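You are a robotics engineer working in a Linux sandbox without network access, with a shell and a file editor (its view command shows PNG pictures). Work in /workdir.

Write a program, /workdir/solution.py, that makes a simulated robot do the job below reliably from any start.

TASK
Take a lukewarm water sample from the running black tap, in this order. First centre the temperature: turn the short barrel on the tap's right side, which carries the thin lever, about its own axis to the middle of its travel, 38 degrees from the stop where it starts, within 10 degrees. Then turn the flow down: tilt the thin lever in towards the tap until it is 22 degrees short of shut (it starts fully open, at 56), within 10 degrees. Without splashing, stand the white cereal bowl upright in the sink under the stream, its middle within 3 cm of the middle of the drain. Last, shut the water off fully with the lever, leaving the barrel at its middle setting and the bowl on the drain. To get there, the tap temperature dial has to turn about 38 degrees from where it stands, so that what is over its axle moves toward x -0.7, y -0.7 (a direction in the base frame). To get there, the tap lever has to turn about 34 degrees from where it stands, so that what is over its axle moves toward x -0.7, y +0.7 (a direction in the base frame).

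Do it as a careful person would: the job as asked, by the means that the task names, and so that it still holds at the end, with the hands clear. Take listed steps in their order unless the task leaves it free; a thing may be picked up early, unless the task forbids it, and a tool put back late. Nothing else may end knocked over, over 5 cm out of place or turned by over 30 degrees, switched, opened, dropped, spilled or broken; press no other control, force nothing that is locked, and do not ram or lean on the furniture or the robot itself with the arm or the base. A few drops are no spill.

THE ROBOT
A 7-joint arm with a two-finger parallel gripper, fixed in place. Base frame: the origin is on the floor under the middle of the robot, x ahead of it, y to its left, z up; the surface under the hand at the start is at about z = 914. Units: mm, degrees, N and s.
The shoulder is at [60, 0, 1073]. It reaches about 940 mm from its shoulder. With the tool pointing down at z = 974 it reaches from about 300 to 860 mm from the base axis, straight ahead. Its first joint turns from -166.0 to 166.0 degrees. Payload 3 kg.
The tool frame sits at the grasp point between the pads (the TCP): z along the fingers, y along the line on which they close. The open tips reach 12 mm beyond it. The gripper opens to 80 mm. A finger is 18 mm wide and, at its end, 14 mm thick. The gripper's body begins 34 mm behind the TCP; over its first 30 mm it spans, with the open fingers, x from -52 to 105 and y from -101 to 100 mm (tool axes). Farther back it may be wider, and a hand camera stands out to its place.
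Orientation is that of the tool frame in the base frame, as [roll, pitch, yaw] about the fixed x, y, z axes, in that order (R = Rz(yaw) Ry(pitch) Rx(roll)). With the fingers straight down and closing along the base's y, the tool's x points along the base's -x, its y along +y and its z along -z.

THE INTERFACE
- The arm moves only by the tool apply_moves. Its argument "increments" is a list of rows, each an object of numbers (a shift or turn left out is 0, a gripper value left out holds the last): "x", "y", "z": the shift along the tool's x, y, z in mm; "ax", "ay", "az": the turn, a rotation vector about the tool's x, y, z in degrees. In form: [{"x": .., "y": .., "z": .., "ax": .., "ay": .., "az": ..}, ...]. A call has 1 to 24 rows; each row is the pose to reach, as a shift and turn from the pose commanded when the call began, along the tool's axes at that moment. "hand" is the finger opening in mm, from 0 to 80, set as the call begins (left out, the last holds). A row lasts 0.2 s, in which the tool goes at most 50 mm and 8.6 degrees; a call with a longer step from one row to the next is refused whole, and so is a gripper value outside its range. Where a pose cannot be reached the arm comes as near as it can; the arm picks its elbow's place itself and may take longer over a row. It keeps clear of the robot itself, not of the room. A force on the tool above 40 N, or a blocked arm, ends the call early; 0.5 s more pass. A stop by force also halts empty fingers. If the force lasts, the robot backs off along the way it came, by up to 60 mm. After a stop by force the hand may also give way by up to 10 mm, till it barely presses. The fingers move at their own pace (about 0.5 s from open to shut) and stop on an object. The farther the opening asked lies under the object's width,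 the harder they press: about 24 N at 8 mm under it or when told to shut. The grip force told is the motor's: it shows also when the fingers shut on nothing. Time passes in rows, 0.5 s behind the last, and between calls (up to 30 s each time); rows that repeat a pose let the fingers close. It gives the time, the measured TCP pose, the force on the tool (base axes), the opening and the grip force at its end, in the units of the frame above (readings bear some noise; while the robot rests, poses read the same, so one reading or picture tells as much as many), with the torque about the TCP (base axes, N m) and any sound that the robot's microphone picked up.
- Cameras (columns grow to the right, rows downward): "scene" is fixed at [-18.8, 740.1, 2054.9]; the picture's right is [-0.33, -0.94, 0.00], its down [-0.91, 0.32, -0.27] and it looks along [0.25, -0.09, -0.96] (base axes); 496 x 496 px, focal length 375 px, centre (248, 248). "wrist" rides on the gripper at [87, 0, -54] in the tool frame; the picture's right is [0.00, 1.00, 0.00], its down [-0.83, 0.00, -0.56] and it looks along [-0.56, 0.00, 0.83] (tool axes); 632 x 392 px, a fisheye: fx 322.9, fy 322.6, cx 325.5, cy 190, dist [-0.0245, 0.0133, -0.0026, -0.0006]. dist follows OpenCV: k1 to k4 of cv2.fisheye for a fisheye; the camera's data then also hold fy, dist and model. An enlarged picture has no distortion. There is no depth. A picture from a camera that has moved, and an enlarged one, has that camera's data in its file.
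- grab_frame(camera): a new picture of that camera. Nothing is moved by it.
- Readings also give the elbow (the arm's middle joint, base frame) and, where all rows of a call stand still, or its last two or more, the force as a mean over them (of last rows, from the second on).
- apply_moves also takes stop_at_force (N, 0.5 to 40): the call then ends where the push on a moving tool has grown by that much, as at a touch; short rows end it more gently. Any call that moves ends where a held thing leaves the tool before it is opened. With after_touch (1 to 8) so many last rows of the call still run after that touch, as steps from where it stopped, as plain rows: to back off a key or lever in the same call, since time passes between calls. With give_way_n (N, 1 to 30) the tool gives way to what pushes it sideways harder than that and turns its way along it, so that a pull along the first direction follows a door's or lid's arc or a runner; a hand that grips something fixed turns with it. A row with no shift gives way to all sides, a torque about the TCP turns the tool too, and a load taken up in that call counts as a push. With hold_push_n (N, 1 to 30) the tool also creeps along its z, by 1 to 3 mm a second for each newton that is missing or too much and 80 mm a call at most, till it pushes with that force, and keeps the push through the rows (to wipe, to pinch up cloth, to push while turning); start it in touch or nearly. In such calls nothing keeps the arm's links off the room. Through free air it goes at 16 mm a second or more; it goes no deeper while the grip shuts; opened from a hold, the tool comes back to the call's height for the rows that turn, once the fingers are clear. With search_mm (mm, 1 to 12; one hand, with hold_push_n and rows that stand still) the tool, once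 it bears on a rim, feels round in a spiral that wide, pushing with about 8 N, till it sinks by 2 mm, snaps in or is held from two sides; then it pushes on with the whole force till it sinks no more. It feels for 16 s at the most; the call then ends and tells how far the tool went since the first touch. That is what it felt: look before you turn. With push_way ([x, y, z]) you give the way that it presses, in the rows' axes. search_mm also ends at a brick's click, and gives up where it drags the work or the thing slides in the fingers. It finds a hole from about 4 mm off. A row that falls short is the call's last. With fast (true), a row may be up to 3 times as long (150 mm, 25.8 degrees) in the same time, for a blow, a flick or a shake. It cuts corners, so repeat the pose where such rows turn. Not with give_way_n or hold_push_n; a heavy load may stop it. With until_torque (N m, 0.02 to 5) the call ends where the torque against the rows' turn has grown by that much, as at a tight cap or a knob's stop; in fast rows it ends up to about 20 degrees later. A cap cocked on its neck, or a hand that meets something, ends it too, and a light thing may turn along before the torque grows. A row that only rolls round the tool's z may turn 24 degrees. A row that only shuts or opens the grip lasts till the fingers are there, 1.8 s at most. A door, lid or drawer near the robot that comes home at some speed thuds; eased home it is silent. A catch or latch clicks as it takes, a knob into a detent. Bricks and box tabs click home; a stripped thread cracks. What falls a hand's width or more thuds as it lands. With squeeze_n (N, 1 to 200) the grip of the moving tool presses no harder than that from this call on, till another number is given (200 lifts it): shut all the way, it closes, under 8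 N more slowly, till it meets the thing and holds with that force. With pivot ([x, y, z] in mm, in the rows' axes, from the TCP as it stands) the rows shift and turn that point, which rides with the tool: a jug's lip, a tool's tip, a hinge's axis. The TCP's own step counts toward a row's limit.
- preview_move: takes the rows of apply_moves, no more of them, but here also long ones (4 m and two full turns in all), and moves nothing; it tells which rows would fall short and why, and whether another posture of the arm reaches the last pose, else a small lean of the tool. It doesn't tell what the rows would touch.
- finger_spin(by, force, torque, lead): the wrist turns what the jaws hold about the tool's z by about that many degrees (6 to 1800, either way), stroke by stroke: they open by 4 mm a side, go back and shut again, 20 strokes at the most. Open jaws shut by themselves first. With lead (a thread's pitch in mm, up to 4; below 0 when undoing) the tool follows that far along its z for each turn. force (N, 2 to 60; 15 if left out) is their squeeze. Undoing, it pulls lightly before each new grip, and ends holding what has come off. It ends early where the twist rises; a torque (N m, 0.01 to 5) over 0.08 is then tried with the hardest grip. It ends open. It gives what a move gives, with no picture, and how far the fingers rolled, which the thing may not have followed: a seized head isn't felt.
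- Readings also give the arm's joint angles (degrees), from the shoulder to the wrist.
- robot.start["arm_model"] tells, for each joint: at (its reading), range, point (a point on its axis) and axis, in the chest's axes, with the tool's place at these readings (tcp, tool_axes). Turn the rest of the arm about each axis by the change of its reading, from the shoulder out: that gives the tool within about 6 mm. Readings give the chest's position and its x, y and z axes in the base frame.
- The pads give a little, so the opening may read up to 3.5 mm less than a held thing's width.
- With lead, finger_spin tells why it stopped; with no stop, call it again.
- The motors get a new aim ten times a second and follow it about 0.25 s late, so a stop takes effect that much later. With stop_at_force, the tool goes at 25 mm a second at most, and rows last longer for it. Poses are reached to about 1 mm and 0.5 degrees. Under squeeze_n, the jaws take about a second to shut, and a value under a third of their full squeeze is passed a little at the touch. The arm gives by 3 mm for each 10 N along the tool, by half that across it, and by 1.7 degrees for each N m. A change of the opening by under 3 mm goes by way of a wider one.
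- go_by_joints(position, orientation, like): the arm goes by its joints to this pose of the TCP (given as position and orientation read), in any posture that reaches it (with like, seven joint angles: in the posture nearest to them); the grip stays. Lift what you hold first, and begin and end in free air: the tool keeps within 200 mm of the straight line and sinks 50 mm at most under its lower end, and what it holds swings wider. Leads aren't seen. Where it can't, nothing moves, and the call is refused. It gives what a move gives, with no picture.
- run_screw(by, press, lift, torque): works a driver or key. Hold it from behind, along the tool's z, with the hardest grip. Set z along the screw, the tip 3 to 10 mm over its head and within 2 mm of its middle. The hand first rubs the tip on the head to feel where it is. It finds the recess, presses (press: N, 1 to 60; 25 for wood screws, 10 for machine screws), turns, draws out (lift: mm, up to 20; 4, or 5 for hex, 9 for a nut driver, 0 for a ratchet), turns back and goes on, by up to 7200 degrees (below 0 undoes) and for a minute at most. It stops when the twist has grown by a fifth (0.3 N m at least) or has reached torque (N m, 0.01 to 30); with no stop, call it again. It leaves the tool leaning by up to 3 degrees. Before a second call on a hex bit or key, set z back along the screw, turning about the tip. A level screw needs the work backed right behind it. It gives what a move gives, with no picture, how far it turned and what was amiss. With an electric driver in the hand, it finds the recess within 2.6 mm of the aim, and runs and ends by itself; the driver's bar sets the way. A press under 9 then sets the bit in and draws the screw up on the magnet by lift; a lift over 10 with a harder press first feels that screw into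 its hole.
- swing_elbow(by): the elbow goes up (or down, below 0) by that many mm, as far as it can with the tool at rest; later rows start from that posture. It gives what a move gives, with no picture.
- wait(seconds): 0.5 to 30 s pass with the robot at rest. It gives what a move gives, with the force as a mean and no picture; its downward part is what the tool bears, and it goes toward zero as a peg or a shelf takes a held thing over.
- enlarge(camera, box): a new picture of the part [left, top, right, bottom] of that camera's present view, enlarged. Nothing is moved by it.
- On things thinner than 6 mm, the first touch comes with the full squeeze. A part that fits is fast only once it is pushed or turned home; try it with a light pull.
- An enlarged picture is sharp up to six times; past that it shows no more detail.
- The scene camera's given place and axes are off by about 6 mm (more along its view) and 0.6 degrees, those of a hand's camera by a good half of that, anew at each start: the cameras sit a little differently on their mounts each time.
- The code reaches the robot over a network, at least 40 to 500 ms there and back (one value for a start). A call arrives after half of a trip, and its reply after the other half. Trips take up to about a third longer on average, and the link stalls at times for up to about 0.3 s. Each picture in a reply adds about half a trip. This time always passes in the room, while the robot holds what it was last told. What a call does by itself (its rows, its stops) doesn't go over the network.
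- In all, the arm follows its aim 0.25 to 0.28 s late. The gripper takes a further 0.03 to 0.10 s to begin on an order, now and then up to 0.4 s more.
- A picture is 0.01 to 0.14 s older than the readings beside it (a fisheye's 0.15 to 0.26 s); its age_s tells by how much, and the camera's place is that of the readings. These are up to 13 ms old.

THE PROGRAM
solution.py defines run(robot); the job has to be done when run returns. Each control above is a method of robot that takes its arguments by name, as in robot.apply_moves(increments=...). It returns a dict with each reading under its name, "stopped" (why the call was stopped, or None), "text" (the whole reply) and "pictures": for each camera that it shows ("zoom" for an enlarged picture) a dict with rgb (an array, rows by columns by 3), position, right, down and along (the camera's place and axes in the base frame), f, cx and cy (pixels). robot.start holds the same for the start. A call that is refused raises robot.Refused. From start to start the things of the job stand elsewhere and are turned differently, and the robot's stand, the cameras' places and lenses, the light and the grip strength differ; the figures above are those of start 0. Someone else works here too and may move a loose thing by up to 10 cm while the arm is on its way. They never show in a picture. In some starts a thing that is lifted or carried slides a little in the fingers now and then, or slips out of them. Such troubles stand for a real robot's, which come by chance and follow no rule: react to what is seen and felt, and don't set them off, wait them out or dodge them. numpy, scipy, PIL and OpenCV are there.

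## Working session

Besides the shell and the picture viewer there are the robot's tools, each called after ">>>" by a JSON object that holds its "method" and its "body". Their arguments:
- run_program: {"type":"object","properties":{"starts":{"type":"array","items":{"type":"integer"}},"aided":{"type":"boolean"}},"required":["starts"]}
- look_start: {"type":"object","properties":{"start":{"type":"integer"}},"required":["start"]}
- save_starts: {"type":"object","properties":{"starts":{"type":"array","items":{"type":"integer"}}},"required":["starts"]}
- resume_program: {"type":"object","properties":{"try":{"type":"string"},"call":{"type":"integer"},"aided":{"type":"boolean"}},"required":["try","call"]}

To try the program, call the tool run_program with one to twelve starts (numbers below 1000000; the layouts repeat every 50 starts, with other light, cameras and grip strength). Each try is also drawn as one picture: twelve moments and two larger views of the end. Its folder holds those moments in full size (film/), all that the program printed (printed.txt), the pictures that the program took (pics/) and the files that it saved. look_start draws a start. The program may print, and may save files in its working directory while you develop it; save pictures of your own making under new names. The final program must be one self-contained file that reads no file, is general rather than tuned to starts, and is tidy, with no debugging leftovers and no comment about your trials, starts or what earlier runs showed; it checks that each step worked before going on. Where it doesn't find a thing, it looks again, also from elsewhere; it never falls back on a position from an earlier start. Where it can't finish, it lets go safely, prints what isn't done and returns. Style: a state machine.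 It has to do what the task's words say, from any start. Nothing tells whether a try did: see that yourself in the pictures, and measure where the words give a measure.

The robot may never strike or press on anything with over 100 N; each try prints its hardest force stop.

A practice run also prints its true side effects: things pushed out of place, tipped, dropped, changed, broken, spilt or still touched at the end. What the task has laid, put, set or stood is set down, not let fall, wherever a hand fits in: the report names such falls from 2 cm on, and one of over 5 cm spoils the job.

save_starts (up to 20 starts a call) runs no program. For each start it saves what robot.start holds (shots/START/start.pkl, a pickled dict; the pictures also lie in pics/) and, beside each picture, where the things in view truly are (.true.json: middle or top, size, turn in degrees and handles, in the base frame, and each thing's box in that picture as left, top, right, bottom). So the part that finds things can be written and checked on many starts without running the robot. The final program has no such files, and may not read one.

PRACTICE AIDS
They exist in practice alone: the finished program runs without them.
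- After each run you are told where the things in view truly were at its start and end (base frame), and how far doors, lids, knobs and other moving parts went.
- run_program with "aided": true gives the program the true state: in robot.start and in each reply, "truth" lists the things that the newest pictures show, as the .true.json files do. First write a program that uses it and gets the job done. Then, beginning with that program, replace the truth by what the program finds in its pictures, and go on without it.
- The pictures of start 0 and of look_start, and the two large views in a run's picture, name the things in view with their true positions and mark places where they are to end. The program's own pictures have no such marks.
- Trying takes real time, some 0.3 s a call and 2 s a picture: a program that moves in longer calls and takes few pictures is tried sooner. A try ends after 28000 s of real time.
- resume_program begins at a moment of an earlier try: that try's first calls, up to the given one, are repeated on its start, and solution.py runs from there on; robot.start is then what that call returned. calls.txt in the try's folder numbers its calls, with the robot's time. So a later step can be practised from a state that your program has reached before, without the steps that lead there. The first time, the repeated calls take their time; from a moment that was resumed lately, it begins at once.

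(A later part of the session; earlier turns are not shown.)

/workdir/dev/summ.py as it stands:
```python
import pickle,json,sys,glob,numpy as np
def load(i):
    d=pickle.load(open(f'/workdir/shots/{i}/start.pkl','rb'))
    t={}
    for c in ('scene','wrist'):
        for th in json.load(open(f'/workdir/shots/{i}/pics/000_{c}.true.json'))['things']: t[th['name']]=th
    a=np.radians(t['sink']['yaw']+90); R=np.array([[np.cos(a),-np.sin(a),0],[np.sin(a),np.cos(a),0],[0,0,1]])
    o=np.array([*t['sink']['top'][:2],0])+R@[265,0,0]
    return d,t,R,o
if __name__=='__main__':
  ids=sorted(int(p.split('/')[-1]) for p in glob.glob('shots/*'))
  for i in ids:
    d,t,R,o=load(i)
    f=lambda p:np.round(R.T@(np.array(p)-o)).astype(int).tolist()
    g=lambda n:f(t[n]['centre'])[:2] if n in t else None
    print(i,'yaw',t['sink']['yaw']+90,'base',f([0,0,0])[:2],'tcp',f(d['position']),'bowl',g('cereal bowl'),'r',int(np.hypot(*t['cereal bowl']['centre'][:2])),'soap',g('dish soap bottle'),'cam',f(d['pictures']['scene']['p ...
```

View /workdir/dev/c.jpg

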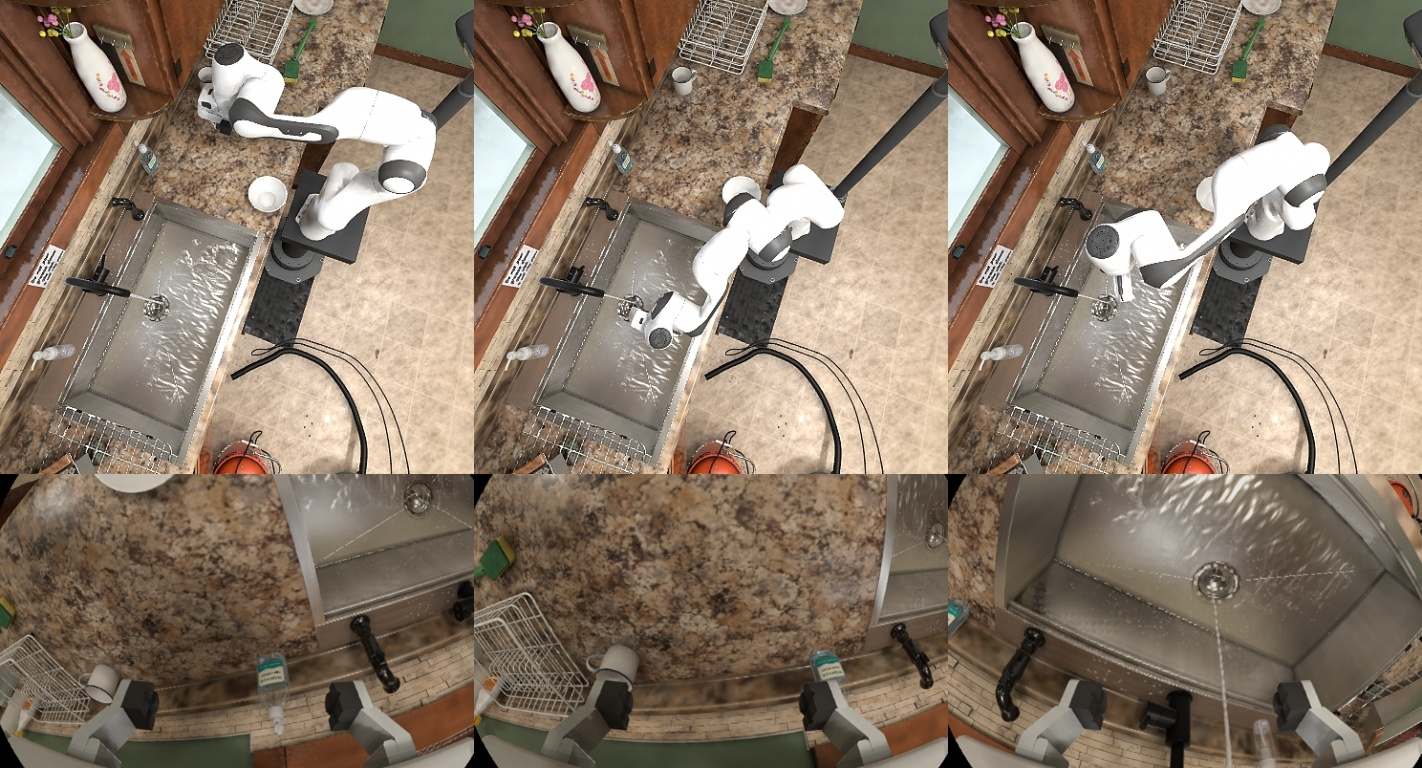

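View /workdir/dev/a.jpg

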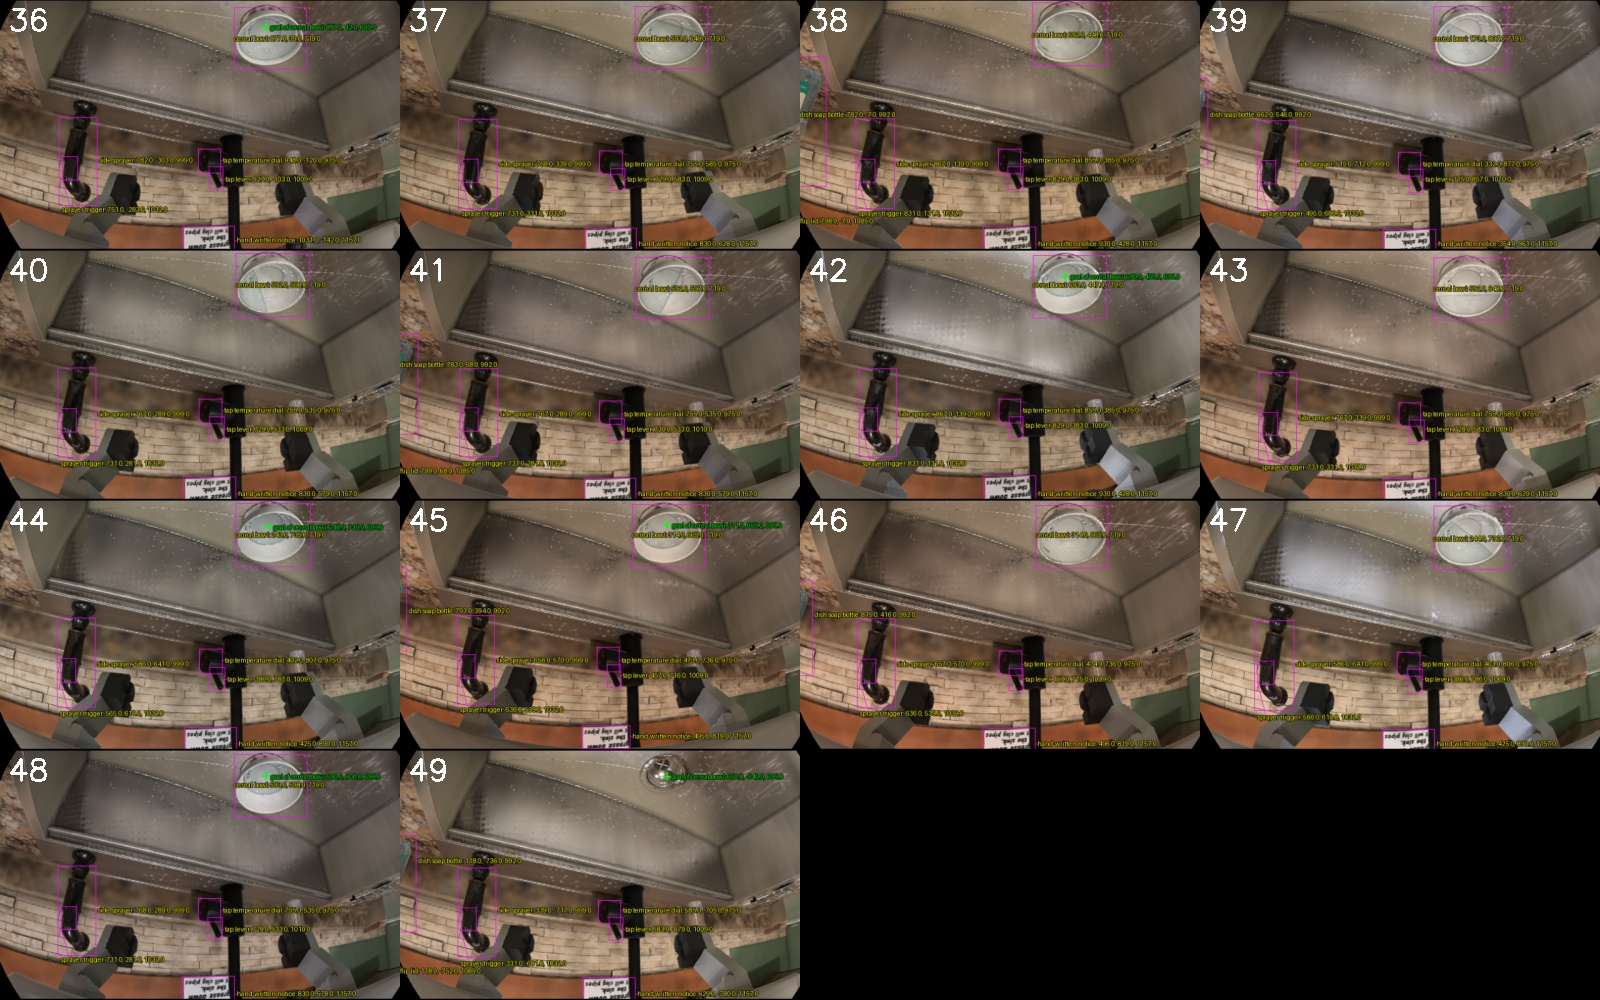

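View /workdir/dev/b.jpg

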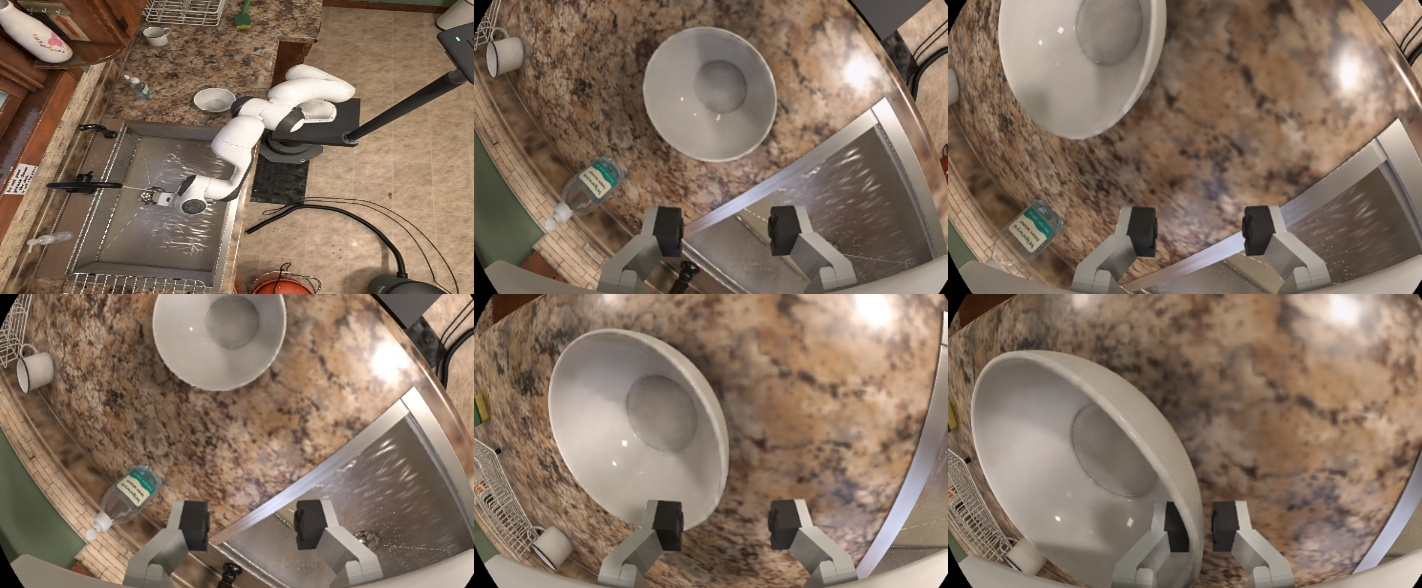

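>>> {"method": "save_starts", "body": {"starts": [36,37,38,39,40,41,42,43,44,45,46,47,48,49]}}

```text
shots/36: start.pkl, pics/000_scene.true.json, pics/000_wrist.true.json
shots/37: start.pkl, pics/000_scene.true.json, pics/000_wrist.true.json
shots/38: start.pkl, pics/000_scene.true.json, pics/000_wrist.true.json
shots/39: start.pkl, pics/000_scene.true.json, pics/000_wrist.true.json
shots/40: start.pkl, pics/000_scene.true.json, pics/000_wrist.true.json
shots/41: start.pkl, pics/000_scene.true.json, pics/000_wrist.true.json
shots/42: start.pkl, pics/000_scene.true.json, pics/000_wrist.true.json
shots/43: start.pkl, pics/000_scene.true.json, pics/000_wrist.true.json
shots/44: start.pkl, pics/000_scene.true.json, pics/000_wrist.true.json
shots/45: start.pkl, pics/000_scene.true.json, pics/000_wrist.true.json
shots/46: start.pkl, pics/000_scene.true.json, pics/000_wrist.true.json
shots/47: start.pkl, pics/000_scene.true.json, pics/000_wrist.true.json
shots/48: start.pkl, pics/000_scene.true.json, pics/000_wrist.true.json
shots/49: start.pkl, pics/000_scene.true.json, pics/000_wrist.true.json
```

```bash
cd /workdir; python3 dev/summ.py | tail -14 | cut -c1-100; python3 dev/sim.py 49 | cut -c1-330 | grep -v "tap \|dial\|flow\|shut_off \["
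```

```text
36 yaw -45.0 base [-755, -650] tcp [-441, -393, 1222] bowl [-222, -689] r 534 soap None cam [-455, 4
37 yaw 0.0 base [-755, -650] tcp [-530, -137, 1193] bowl [-349, -558] r 416 soap None cam [-491, 6, 
38 yaw 0.0 base [-855, -450] tcp [-538, -224, 1214] bowl [-382, -513] r 477 soap None cam [-351, -23
39 yaw 45.0 base [-855, -450] tcp [-403, -457, 1187] bowl [-263, -733] r 656 soap None cam [-243, -9
40 yaw 0.0 base [-755, -600] tcp [-294, -582, 1190] bowl [-291, -612] r 464 soap [-73, -579] cam [-3
41 yaw 0.0 base [-755, -600] tcp [-298, -563, 1250] bowl [-175, -563] r 581 soap [28, -532] cam [-47
42 yaw 0.0 base [-855, -450] tcp [-359, -551, 1164] bowl [-431, -518] r 429 soap [-73, -639] cam [-2
43 yaw 0.0 base [-755, -650] tcp [-499, -182, 1152] bowl [-450, -541] r 323 soap None cam [-330, 48,
44 yaw 45.0 base [-855, -351] tcp [-322, -179, 1176] bowl [-256, -664] r 675 soap None cam [-100, -3
45 yaw 45.0 base [-855, -250] tcp [-442, 52, 1153] bowl [-276, -602] r 677 soap None cam [-207, 1, 2
46 yaw 45.0 base [-855, -250] tcp [-332, -346, 1224] bowl [-172, -620] r 776 soap None cam [-439, -4
47 yaw 45.0 base [-855, -350] tcp [-490, -517, 1206] bowl [-487, -570] r 429 soap [-194, -532] cam [
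48 yaw 0.0 base [-755, -600] tcp [-398, -313, 1167] bowl [-319, -506] r 446 soap [-166, -532] cam [-
49 yaw -90.0 base [-705, -650] tcp [-296, -612, 1229] bowl [-463, -555] r 259 soap [31, -532] cam [-
49 [-705, -650, -90] t 120 min [-89. -50.  -6.  68. -47.  15. -83.] max [-37.  66.  32. 160.  29.  95.  53.] [] {} swings [('measu', 29, 10, 23, 6), ('measu', 10, -5, 21, 4), ('carry', -33, -47, 18, 5)]
[('measure_tap', 29, 10, 23, 6), ('measure_tap', 10, -5, 21, 4), ('carry_bowl', -33, -47, 18, 5)]
   find_drain [-223. -136. 1036.] [-47.  12.   1. 118. -26.  26.  31.] arm_counter 188
   find_drain [-312.  -53.  887.] [-40.  33.   9. 101. -33.  48.  -8.] arm_counter 88
   reach_bowl [-317. -158. 1025.] [-47.   4.   8. 123. -22.  45.  -3.] arm_counter 216
   reach_bowl [-354. -347. 1140.] [-57. -29.   5. 139.  -8.  61.  36.] arm_shelf 257
   pick_bowl [-420. -481. 1017.] [-67. -28.   1. 153.  -5.  74.  52.] arm_shelf 238
   pick_bowl [-434. -493.  965.] [-67. -26.   0. 160.  -6.  65.  53.] arm_counter 211
   carry_bowl [-413. -462. 1001.] [-60. -27.   1. 156. -14.  67.  30.] arm_counter 230
   carry_bowl [-358. -371.  999.] [-48. -21.  -5. 154. -30.  43. -24.] arm_counter 190
   carry_bowl [-289. -223.  857.] [-44.  21.  -2. 127. -35.  34.  -3.] arm_counter 63
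   carry_bowl [-321.  -71.  841.] [-46.  35.  14. 105. -40.  45.  -3.] arm_counter 47
   set_bowl [-233.   -3.  756.] [-48.  63.  19.  70. -47.  53.  -7.] arm_counter 31
   check_bowl [-265.    1.  811.] [-48.  54.  21.  78. -46.  55.  -5.] arm_counter 30
```

```bash
cd /workdir && ls . dev runs | head -120 && cat dev/build.sh && cat dev/act.py
```

```text
.:
dev
pics
runs
shots
solution.py
start0

dev:
a.jpg
a.png
act.py
act_v1.py
act_v2.py
act_v3.py
b.jpg
brief.py
build.sh
buildf.py
c.jpg
cal.json
cal.py
dbg.py
e1.py
e10.py
e2.py
e3.py
e4.py
e5.py
e6.py
e7.py
e8.py
e9.py
fault.py
final_v1.py
fit0.py
fit1.py
fit2.py
lib.py
lib2.py
m_scene0.jpg
m_scene1.jpg
m_wrist0.jpg
m_wrist1.jpg
model.py
mont.py
opt1.py
opt2.py
opt3.py
opt4.py
opt5.py
opt6.py
opt7.py
ortho.py
see.py
see_old.py
see_v1.py
show.sh
sim.py
summ.py
t1.py
t10.py
t11.py
t12.py
t13.py
t14.py
t15.py
t16.py
t17.py
t18.py
t19.py
t2.py
t20.py
t21.py
t22.py
t23.py
t24.py
t25.py
t26.py
t27.py
t28.py
t29.py
t3.py
t30.py
t31.py
t32.py
t33.py
t34.py
t35.py
t4.py
t5.py
t6.py
t7.py
t8.py
t9.py

runs:
003_start3
004_start3
005_start3
006_start4
007_start4
008_start3
009_start3
009_start6
009_start8
010_start34
010_start4
011_start4
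011_start6
012_start4
012_start6
013_start6
014_start6
015_start4
016_start4
016_start6
017_start3
017_start5
018_start0
#!/bin/bash
cd /workdir
if [ "$1" = final ]; then cat dev/see.py dev/act.py > solution.py; else cat dev/see.py dev/act.py dev/dbg.py > solution.py; fi
python3 -c "import ast;ast.parse(open('solution.py').read())" && wc -l solution.py


class Trouble(Exception):
    """A step went otherwise than planned; the text says how."""


class Arm:
    """Moves the tool along straight lines.  `aim` is the pose last commanded and `pose` the one measured."""

    def __init__(self, robot):
        self.robot = robot
        self.read(robot.start)
        self.aim, self.stops = self.pose, 0

    def read(self, reply):
        self.pose = Frame(reply["position"], Rotation.from_euler("xyz", reply["orientation"], degrees=True).as_matrix())
        self.opening, self.joints = reply["opening"], np.array(reply["joint angles"])

    def go(self, *poses, step=40, rest=0, **options):
        """Go through the poses and rest for some rows.  Returns whether a touch that was asked for ended it."""
        rows = [self.aim]
        for pose in poses:
            start = rows[-1]
            shift, rotation = start.gap(pose)
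            count = int(max(np.linalg.norm(shift) / step, np.linalg.norm(rotation) / 7)) + 1
            rows += [start.moved(shift * k / count, rotation * k / count) for k in range(1, count + 1)]
        rows = rows[1:] + rows[-1:] * rest
        for first in range(0, len(rows), 24):
            part = rows[first:first + 24]
            increments = [dict(zip(("x", "y", "z", "ax", "ay", "az"), np.concatenate(self.aim.gap(row)).tolist()))
                          for row in part]
            if self.check(self.robot.apply_moves(increments=increments, **options), part[-1]):
                return True
        return False

    def check(self, reply, aim):
        """Take in the reply to a move.  Returns whether a touch that was asked for ended it."""
        self.read(reply)
        miss, twist = map(np.linalg.norm, self.pose.gap(aim))
        self.aim = self.pose if reply["stopped"] or miss > 2.5 or twist > 1.5 else aim
        touched = "as much as was asked" in (reply["stopped"] or "")
        if not touched and (reply["stopped"] or miss > 15 or twist > 8):
            self.stops += 1
            raise Trouble(reply["stopped"] or "the arm fell short of its aim")
        return touched

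    def tool_at(self, joints):
        """The tool's pose in the chest's axes at these joint angles."""
        model, frame = self.robot.start["arm_model"], spot(0, 0, 0)
        for point, axis, angle in zip(model["point"], model["axis"], joints - model["at"]):
            rotation = turn(unit(axis) * angle)
            frame = frame @ Frame(point - rotation @ point, rotation)
        return frame @ Frame(model["tcp"], np.transpose(model["tool_axes"]))

    def swing(self, joint, low, high):
        """Swing the elbow round the resting tool, in small stages, until a joint's angle is about in this range."""
        def misses(joints):
            return np.r_[10 * np.concatenate(tool.gap(self.tool_at(joints))), joints[joint] - goal]

        for _ in range(8):
            tool, aim, goal = self.tool_at(self.joints), self.aim, np.clip(self.joints[joint], low, high)
            if abs(self.joints[joint] - goal) < 8:
                break
            like = least_squares(misses, self.joints, bounds=(self.joints - 24, self.joints + 24), max_nfev=60).x
            if abs(like[joint] - self.joints[joint]) < 2 or abs(like[1]) > max(65, abs(self.joints[1])):
                break  # The swing would gain nothing, or bring the elbow too low.
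            orientation = Rotation.from_matrix(aim.axes).as_euler("xyz", degrees=True)
            self.check(self.robot.go_by_joints(position=aim.origin.tolist(), orientation=orientation.tolist(),
                                               like=like.tolist()), aim)

    def close(self, squeeze):
        self.go(rest=4, hand=0, squeeze_n=squeeze)

    def release(self, opening, distance):
        """Open the fingers, then draw them back along their length."""
        self.go(rest=3, hand=opening)
        self.go(self.aim.moved(-distance * UP))


def pointing(place, azimuth, dip):
    """A tool pose with the hand camera on its lower side."""
    return Frame(place, axes_from(heading(azimuth, dip), -UP))


def limited(vector, most):
    return vector * min(1.0, most / max(np.linalg.norm(vector), 1e-9))


def levelling(axis):
    """The rotation vector that turns an axis upright."""
    return unit(np.cross(axis, UP)) * np.degrees(np.arccos(np.clip(axis[2], -1, 1)))


def lever_grip(tilt, dial):
    """The tool's pose for holding the lever near its end, so that it can tilt between the pads."""
    way = heading(30, 48)
    across = unit(np.cross(way, lever_frame(OPEN_TILT, dial).axes[:, 2]))
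    x = np.cross(across, way)
    return Frame(lever_frame(tilt, dial).out(49 * UP), axes_from(way, -x * np.sign(x[1])))


def rim_grip(bowl, side):
    """The tool's pose for holding the bowl's rim at the azimuth `side`; it follows a tilted bowl only partly."""
    tilt = -levelling(bowl.axes[:, 2])
    lean = limited(np.minimum(tilt, [90, 0, 0]), MOST_LEAN)  # A lean toward the wall would cost too much reach.
    place = bowl.origin + turn(tilt) @ turn(UP * side) @ RIM_GRIP.origin
    return Frame(place, turn(lean) @ turn(UP * side) @ RIM_GRIP.axes)


def tilted(frame, angles, height=0.0):
    """Copies of a frame, tilted by these angles in several directions about a point at this height in it."""
    return [frame.moved(height * UP, way * angle).moved(-height * UP)
            for angle in angles for way in heading(np.arange(0, 360, 60))]


# The task's settings, and how far lever and barrel lag behind the hand that leads them, as arm and pads give.
OPEN_TILT, LOW_TILT, MIDDLE_DIAL = 56.0, 22.0, 38.0
TILT_LAG, DIAL_LAG = 5.0, 1.5

# Postures of the elbow, as (joint, least angle, greatest angle).
ELBOW_UP = 2, 0, 0  # The upper arm can pass through upright without rolling over.
ELBOW_TO_FOLD = 2, 10, 20  # The same, on the way out of the basin.
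ELBOW_AT_TAP = 4, -70, -28  # The forearm passes clear of the spout.
ELBOW_AT_DRAIN = 4, -75, -47  # The forearm passes clear of the counter's edge and the stream.
FIRST_AXIS = np.array([60.0, 0.0, 0.0])

# The tool on the bowl's rim, in the bowl's frame, and how far the tool may lean from that for a tilted bowl.
RIM_GRIP = Frame([68.5, 0, 51], axes_from(heading(180, 72), [0, 1, 0]) @ turn([0, 8, 0]))
MOST_LEAN = 8.0

# How far the bowl may be from a guess, in shift (3) and tilt (2), and the share of its outline that leaves no doubt.
ON_COUNTER, IN_BASIN, IN_HAND = (10, 10, 1, 1, 1), (12, 12, 5, 12, 12), (10, 10, 10, 10, 10)
SURE = 0.76

# Tool poses in the sink frame, and the areas (u range, v range, height) where the bowl can stand.
OVERVIEW = pointing((-420, -300, 1230), 35, 68)
HUB = pointing((-300, -250, 1150), 25, 62)
LEVER_VIEWS = pointing((-200, -140, 1050), 22, 56), pointing((-260, -210, 1070), 28, 60)
SEARCH_VIEWS = (pointing((-300, -480, 1230), -20, 85), pointing((-300, -720, 1230), -10, 88),
                pointing((-300, -150, 1150), 30, 88))
COUNTER, BASIN = ((-520, -80), (-880, -400), COUNTER_Z), ((-420, -100), (-330, 330), BASIN_Z)

STEPS = CENTRE, LOWER, STAND, SHUT = ("centre the temperature", "turn the flow down", "stand the bowl on the drain",
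                                      "shut the water off")


class Job:
    """The state machine.  Each state is a method that does one step, checks it and returns the next state."""

    TRIES, STOPS = 6, 3  # It gives up after more visits to one state, or more unplanned stops of the arm.

    def __init__(self, robot):
        self.robot, self.arm = robot, Arm(robot)
        self.sink, self.mount = None, np.zeros(6)  # The sink frame, and the error of the hand camera's mounting.
        self.lever, self.drain = np.array([OPEN_TILT, 0.0]), None  # The lever's (tilt, dial), the drain's (u, v).
        self.bowl, self.held = None, None  # The bowl in the sink frame, and in the tool frame while it is held.
        self.visits, self.done = Counter(), set()

    def run(self):
        state = self.find_sink
        while state:
            self.visits[state] += 1
            if self.visits[state] > self.TRIES or self.arm.stops > self.STOPS:
                state = self.give_up
            print("Step:", state.__name__)
            try:
                state = state()
            except (Trouble, self.robot.Refused) as trouble:
                print("Trouble:", trouble)
                state = self.recover(state)
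        if len(self.done) == len(STEPS):
            print("Done.")
        else:
            print("Not done:", "; ".join(step for step in STEPS if step not in self.done))

    # States

    def find_sink(self):
        """Find the sink roughly; each further try looks from another place close to the robot."""
        tries = self.visits[self.find_sink]
        if tries > 1:
            x, y, _ = self.robot.start["position"] - FIRST_AXIS
            azimuth = np.degrees(np.arctan2(y, x)) + (0, 35, -35)[(tries - 2) % 3]
            self.arm.go(pointing(FIRST_AXIS + 350 * heading(azimuth) + 1300 * UP, azimuth, 70), rest=2, hand=80)
        for camera in ("scene", "wrist"):
            score, sink = find_sink(self.look(camera))
            if score > 0.9:
                self.sink = sink
                return self.measure_tap
        raise Trouble("the sink isn't in sight")

    def measure_tap(self):
        """Pin down the sink frame and the hand camera's mounting from three views of the tap."""
        self.go(OVERVIEW, rest=2, hand=80)
        self.arm.swing(*ELBOW_UP)
        self.mount = fit_mount(self.look())
        views = [self.look()]
        sink, score = snap_to_tap(views[0], self.sink, self.lever)
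        if score < 0.6:
            raise Trouble("the tap isn't where the first look put it")
        self.refit_tap(views, sink)
        self.face_tap()
        views.append(self.look())
        self.refit_tap(views, self.sink)
        self.go(lever_grip(*self.lever).moved(-150 * UP), rest=2)
        self.refit_tap(views + [self.look()], self.sink)
        return self.centre_dial

    def centre_dial(self):
        tilt, dial = self.read_lever()
        if abs(dial - MIDDLE_DIAL) > 6:
            self.work_lever(tilt)
            return self.centre_dial
        self.done.add(CENTRE)
        return self.lower_flow

    def lower_flow(self):
        tilt, dial = self.read_lever()
        if abs(tilt - LOW_TILT) > 6 or abs(dial - MIDDLE_DIAL) > 7:
            self.work_lever(LOW_TILT + TILT_LAG * np.sign(LOW_TILT - tilt))
            return self.lower_flow
        self.done.add(LOWER)
        return self.find_drain

    def find_drain(self):
        """Measure the drain with the hand turned as it will be when it sets the bowl down."""
        tries = self.visits[self.find_drain] - 1
        self.enter_basin(self.carrying(spot(-235, -10 - 15 * tries, 780 + 10 * tries)), hand=80)
        self.drain, contrast = find_drain(self.look(), self.sink)
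        if contrast < 0.012:
            raise Trouble("the drain isn't in sight")
        return self.find_bowl

    def find_bowl(self):
        """Look for the bowl with the scene camera, then with the hand camera from above counter and basin."""
        poses = SEARCH_VIEWS if self.visits[self.find_bowl] % 3 == 0 else (None, *SEARCH_VIEWS)
        for pose in poses:
            if pose:
                self.withdraw()
                self.go(pose, rest=2, hand=80)
            view = self.look("wrist" if pose else "scene")
            self.bowl = self.search(view, *COUNTER) or self.search(view, *BASIN)
            if self.bowl:
                return self.reach_bowl
        raise Trouble("the bowl isn't in sight")

    def reach_bowl(self):
        """Hover over the bowl, clear of the stream and the shelf, and see where it is now."""
        u, v, z = self.bowl.origin
        side = self.side_at(self.bowl)
        if in_basin(self.bowl):
            self.enter_basin(rim_grip(spot(min(u, -235), v, 830), side), hand=40)
            if self.off_drain() < 120:
                self.arm.swing(*ELBOW_AT_DRAIN)
        else:
            if self.tool().origin[1] > -400:
                self.withdraw()
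            hover = rim_grip(spot(min(u, -160), v, z + 175), side)
            self.go(self.tool_raised_to(hover.origin[2]), hover, rest=2, hand=40)
        view, foot = self.look(), BASIN_Z if in_basin(self.bowl) else COUNTER_Z
        self.bowl = self.search(view, (u - 130, u + 130), (v - 130, v + 130), foot) or self.refit_bowl(view)
        if self.bowl is None:
            return self.find_bowl
        return self.judge_bowl if self.off_drain() < 35 else self.pick_bowl

    def pick_bowl(self):
        """Come down on the rim, making sure on the way that the bowl is still there, and lift it."""
        side = self.side_at(self.bowl)
        self.go(rim_grip(self.bowl, side).moved(-55 * UP), rest=2, hand=40)
        bowl = self.refit_bowl(self.look())
        if bowl is None:
            return self.reach_bowl
        grip = rim_grip(bowl, side)
        self.go(grip.moved(-40 * UP), step=15)
        if self.go(grip, step=8, stop_at_force=8):
            raise Trouble("a finger met the bowl")
        self.arm.close(200)
        if not self.grips_well():
            raise Trouble("the fingers shut on nothing")
        self.bowl, self.held = bowl, RIM_GRIP.inverse()
        if self.off_drain() < 35:
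            return self.set_bowl  # By now it is heavy with water, so it is righted where it stands.
        self.go(self.tool_raised_to(self.tool().origin[2] + 30), step=10, rest=2)
        self.check_hold()
        if not self.grips_well() or (RIM_GRIP @ self.held).origin[2] < -12:
            print("The bowl has slid in the fingers and is taken anew.")
            self.put_down()
            return self.reach_bowl
        return self.carry_bowl

    def carry_bowl(self):
        """Carry the bowl low, clear of what stands along the wall, down into the basin and round the stream."""
        bowl = self.tool() @ self.held
        u, v, _ = bowl.origin
        ways = [] if in_basin(bowl) else [(min(u, -330), v, 950), (-300, max(v, -400), 950), (-230, -250, 935)]
        self.go(*(self.holding(*place) for place in (*ways, (-220, -235, 785))), step=25, rest=2)
        self.check_hold()
        self.go(self.holding(-250, -70, 795), step=25)
        self.arm.swing(*ELBOW_AT_DRAIN)
        self.go(self.holding(-240, 10, 785), self.holding(*self.drain + [-5, 12], BASIN_Z + 40), step=25)
        return self.set_bowl

    def set_bowl(self):
        """Lower the foot into the drain before the bowl fills; where it lands on the lip, feel for the hole."""
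        for tries, shift in enumerate(([0, 0], [-5, 0], [5, 0], [0, 5], [0, -5], [0, 0])):
            above = self.holding(*self.drain + shift, BASIN_Z + 10)
            self.go(above, step=20)
            touched = self.go(self.tool_raised_to(above.origin[2] - 32), step=4, stop_at_force=6 + tries)
            if not touched or (self.tool() @ self.held).origin[2] < BASIN_Z - 2.5:
                break
        self.let_go()
        return self.check_bowl

    def check_bowl(self):
        """Look at the bowl on the drain, if need be from a second place."""
        seated = spot(*self.drain, BASIN_Z - 8)
        guesses = [seated, *tilted(seated, [15], RIM_HEIGHT)]
        for place in (spot(-230, self.drain[1], 820), spot(-245, self.drain[1] - 30, 845)):
            self.enter_basin(self.carrying(place))
            self.bowl = fit_bowl(self.look(), self.sink, guesses, IN_BASIN, SURE)
            if self.bowl:
                return self.judge_bowl
        return self.find_bowl

    def judge_bowl(self):
        """Leave the bowl alone if it stands upright on the drain."""
        print(f"The bowl is {self.off_drain():.0f} mm off the drain and leans {self.bowl.tilt():.0f} degrees.")
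        if self.off_drain() > 15 or self.bowl.tilt() > 7:
            return self.pick_bowl
        self.done.add(STAND)
        return self.shut_off

    def shut_off(self):
        """Push the lever against its stop, and see that it stays there with the barrel still centred."""
        if in_basin(self.tool()):
            self.go(self.basin_mouth())
        self.work_lever(-14, stop_at_force=14)
        tilt, dial = self.read_lever()
        allowance = 0.7 + 0.5 * self.visits[self.shut_off]  # What stays after several pushes is the picture's error.
        if tilt > allowance or abs(dial - MIDDLE_DIAL) > 7:
            return self.shut_off
        self.done.add(SHUT)
        self.go(LEVER_VIEWS[1])
        return None

    def give_up(self):
        """Set down what is held and get clear.  Where the bowl is what failed, don't leave the water running."""
        self.arm.stops = 0
        if self.holds_bowl():
            self.put_down()
        if self.sink:
            self.withdraw()
        return self.shut_off if LOWER in self.done and not self.visits[self.shut_off] else None

    def recover(self, state):
        """Get clear after trouble in a state, and choose where to go on."""
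        if state in (self.find_sink, self.measure_tap):
            self.sink = None
            return self.find_sink
        try:
            if self.holds_bowl() and state != self.give_up:
                self.go(self.tool_raised_to(self.tool().origin[2] + 15), step=10)
                return self.carry_bowl
            self.let_go()
        except (Trouble, self.robot.Refused) as trouble:
            print("Trouble:", trouble)
        if state in (self.reach_bowl, self.pick_bowl, self.carry_bowl, self.set_bowl):
            return self.find_bowl
        return None if state == self.give_up else state

    # Looking

    def look(self, camera="wrist"):
        picture = self.robot.grab_frame(camera=camera)["pictures"][camera]
        return View(picture, self.arm.pose, self.arm.opening, self.mount) if camera == "wrist" else View(picture)

    def refit_tap(self, views, sink):
        sink, mount, share = fit_tap(views, sink, self.lever, self.mount)
        if share < 0.55:
            raise Trouble("the views of the tap disagree")
        self.sink, self.mount = sink, mount

    def read_lever(self):
        for pose in LEVER_VIEWS:
            self.go(pose, rest=2, hand=80)
            lever, share = fit_lever(self.look(), self.sink)
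            if share > 0.7:
                print(f"The lever is at {lever[0]:.1f} and the barrel at {lever[1]:.1f} degrees.")
                self.lever = lever
                return lever
        raise Trouble("the lever can't be made out")

    def search(self, view, us, vs, foot):
        """The bowl, if the view shows it clearly within these ranges with its foot at this height."""
        rims = find_rims(view, self.sink, us, vs, foot, 3)
        if foot == COUNTER_Z:
            return fit_bowl(view, self.sink, rims, ON_COUNTER, SURE)
        leaning = [guess for rim in rims[:1] for guess in tilted(rim, [15], RIM_HEIGHT)]
        return fit_bowl(view, self.sink, rims + leaning, IN_BASIN, SURE)

    def refit_bowl(self, view):
        """The bowl, if it is still about where it was."""
        return fit_bowl(view, self.sink, [self.bowl], IN_BASIN if in_basin(self.bowl) else ON_COUNTER)

    def off_drain(self):
        return np.linalg.norm(self.bowl.out(UP * RIM_HEIGHT / 2)[:2] - self.drain)

    def grips_well(self):
        return 5 < self.arm.opening < 22

    def holds_bowl(self):
        return self.held is not None and self.arm.opening > 1.5

    def check_hold(self):
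        """Make sure that the bowl is still in the hand, and see how it sits there now."""
        if not self.holds_bowl():
            raise Trouble("the bowl has left the fingers")
        tool = self.tool()
        leaning = tool, *tilted(tool, [10, 22])
        guesses = [frame.moved(slide * UP) @ self.held for frame in leaning for slide in (0, 16)]
        bowl = fit_bowl(self.look(), self.sink, guesses, IN_HAND)
        if bowl:
            self.held = tool.inverse() @ bowl

    # Moving

    def go(self, *poses, **options):
        return self.arm.go(*(self.sink @ pose for pose in poses), **options)

    def tool(self):
        return self.sink.inverse() @ self.arm.pose

    def tool_raised_to(self, height):
        aim = self.sink.inverse() @ self.arm.aim
        return Frame([*aim.origin[:2], height], aim.axes)

    def basin_mouth(self):
        return self.carrying(spot(-255, -120, 920))

    def enter_basin(self, pose, **options):
        ways = [pose]
        if not in_basin(self.tool()):
            if self.tool().origin[1] < -300:
                self.withdraw()
            ways.insert(0, self.basin_mouth())
        self.go(*ways, rest=2, **options)

    def withdraw(self):
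        """Bring the empty hand up out of the basin or off the counter, to where all ways meet."""
        tool = self.tool()
        if in_basin(tool):
            self.arm.swing(*ELBOW_TO_FOLD)
            self.go(self.basin_mouth(), HUB)
        else:
            self.go(self.tool_raised_to(max(tool.origin[2], 1140 if tool.origin[1] < -400 else 0)), HUB)

    def put_down(self):
        self.go(self.tool_raised_to(BASIN_Z), step=4, stop_at_force=4)
        self.let_go()

    def let_go(self):
        self.held = None
        self.arm.release(max(36, min(self.arm.opening, 80)), 50)

    def face_tap(self):
        self.go(LEVER_VIEWS[0], rest=2, hand=80)
        self.arm.swing(*ELBOW_AT_TAP)

    def work_lever(self, tilt, **options):
        """Grip the lever, lead it along its arc to this tilt and the barrel's middle, and let go."""
        self.face_tap()
        start = self.lever * (self.lever > [0, 12])  # Close to its stop, the barrel's turn can't be told from zero.
        grip = lever_grip(*start)
        self.go(grip.moved(-120 * UP), grip.moved(-45 * UP), hand=30)
        if self.go(grip, step=10, stop_at_force=8):
            raise Trouble("a finger met the tap")
        self.arm.close(6)  # Slowly at first, since the lever may stand at a stop.
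        self.arm.close(24)
        if not self.grips_well():
            raise Trouble("the fingers missed the lever")
        arc = np.linspace(start, (tilt, MIDDLE_DIAL + DIAL_LAG), 13)[1:]
        if self.go(*(lever_grip(*angles) for angles in arc), **options):
            self.go(spot(0, 4.5, 0) @ self.tool(), step=2, rest=2)  # The hand gives way after a touch: press it home.
        self.arm.release(30, 120)

    def side_at(self, bowl):
        """Where on the rim to hold a bowl at this place: at the front, as far as the arm has room to fold."""
        axis = self.sink.into(FIRST_AXIS)
        u, v, z = bowl.origin
        if v > -380:
            side = np.clip(132 + np.degrees(np.arctan2(v - axis[1], u - axis[0])), 156, 180)
            clear_of_front = np.interp(u + max(z - BASIN_Z, 0), (-340, -300, -180, -170), (80, 92, 155, 180))
            clear_of_end = np.interp(v, (-310, -240), (135, 180))
            return min(side, clear_of_front, clear_of_end)
        for side in range(180, 0, -5):
            wrist = rim_grip(spot(*bowl.origin), side).out(-210 * UP)
            if np.linalg.norm((wrist - axis)[:2]) > 350:
                break
        return side

    def carrying(self, place):
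        """The tool's pose for an upright bowl at this place."""
        return rim_grip(place, self.side_at(place))

    def holding(self, u, v, z):
        """The tool's pose that puts the foot of the bowl, as it sits in the hand, at this place."""
        place = spot(u, v, z)
        axes = self.carrying(place).axes
        axes = turn(limited(levelling(axes @ self.held.axes[:, 2]), MOST_LEAN)) @ axes
        return Frame(place.origin - axes @ self.held.origin, axes)


def in_basin(frame):
    return frame.origin[2] < COUNTER_Z - 10


def run(robot):
    Job(robot).run()
```

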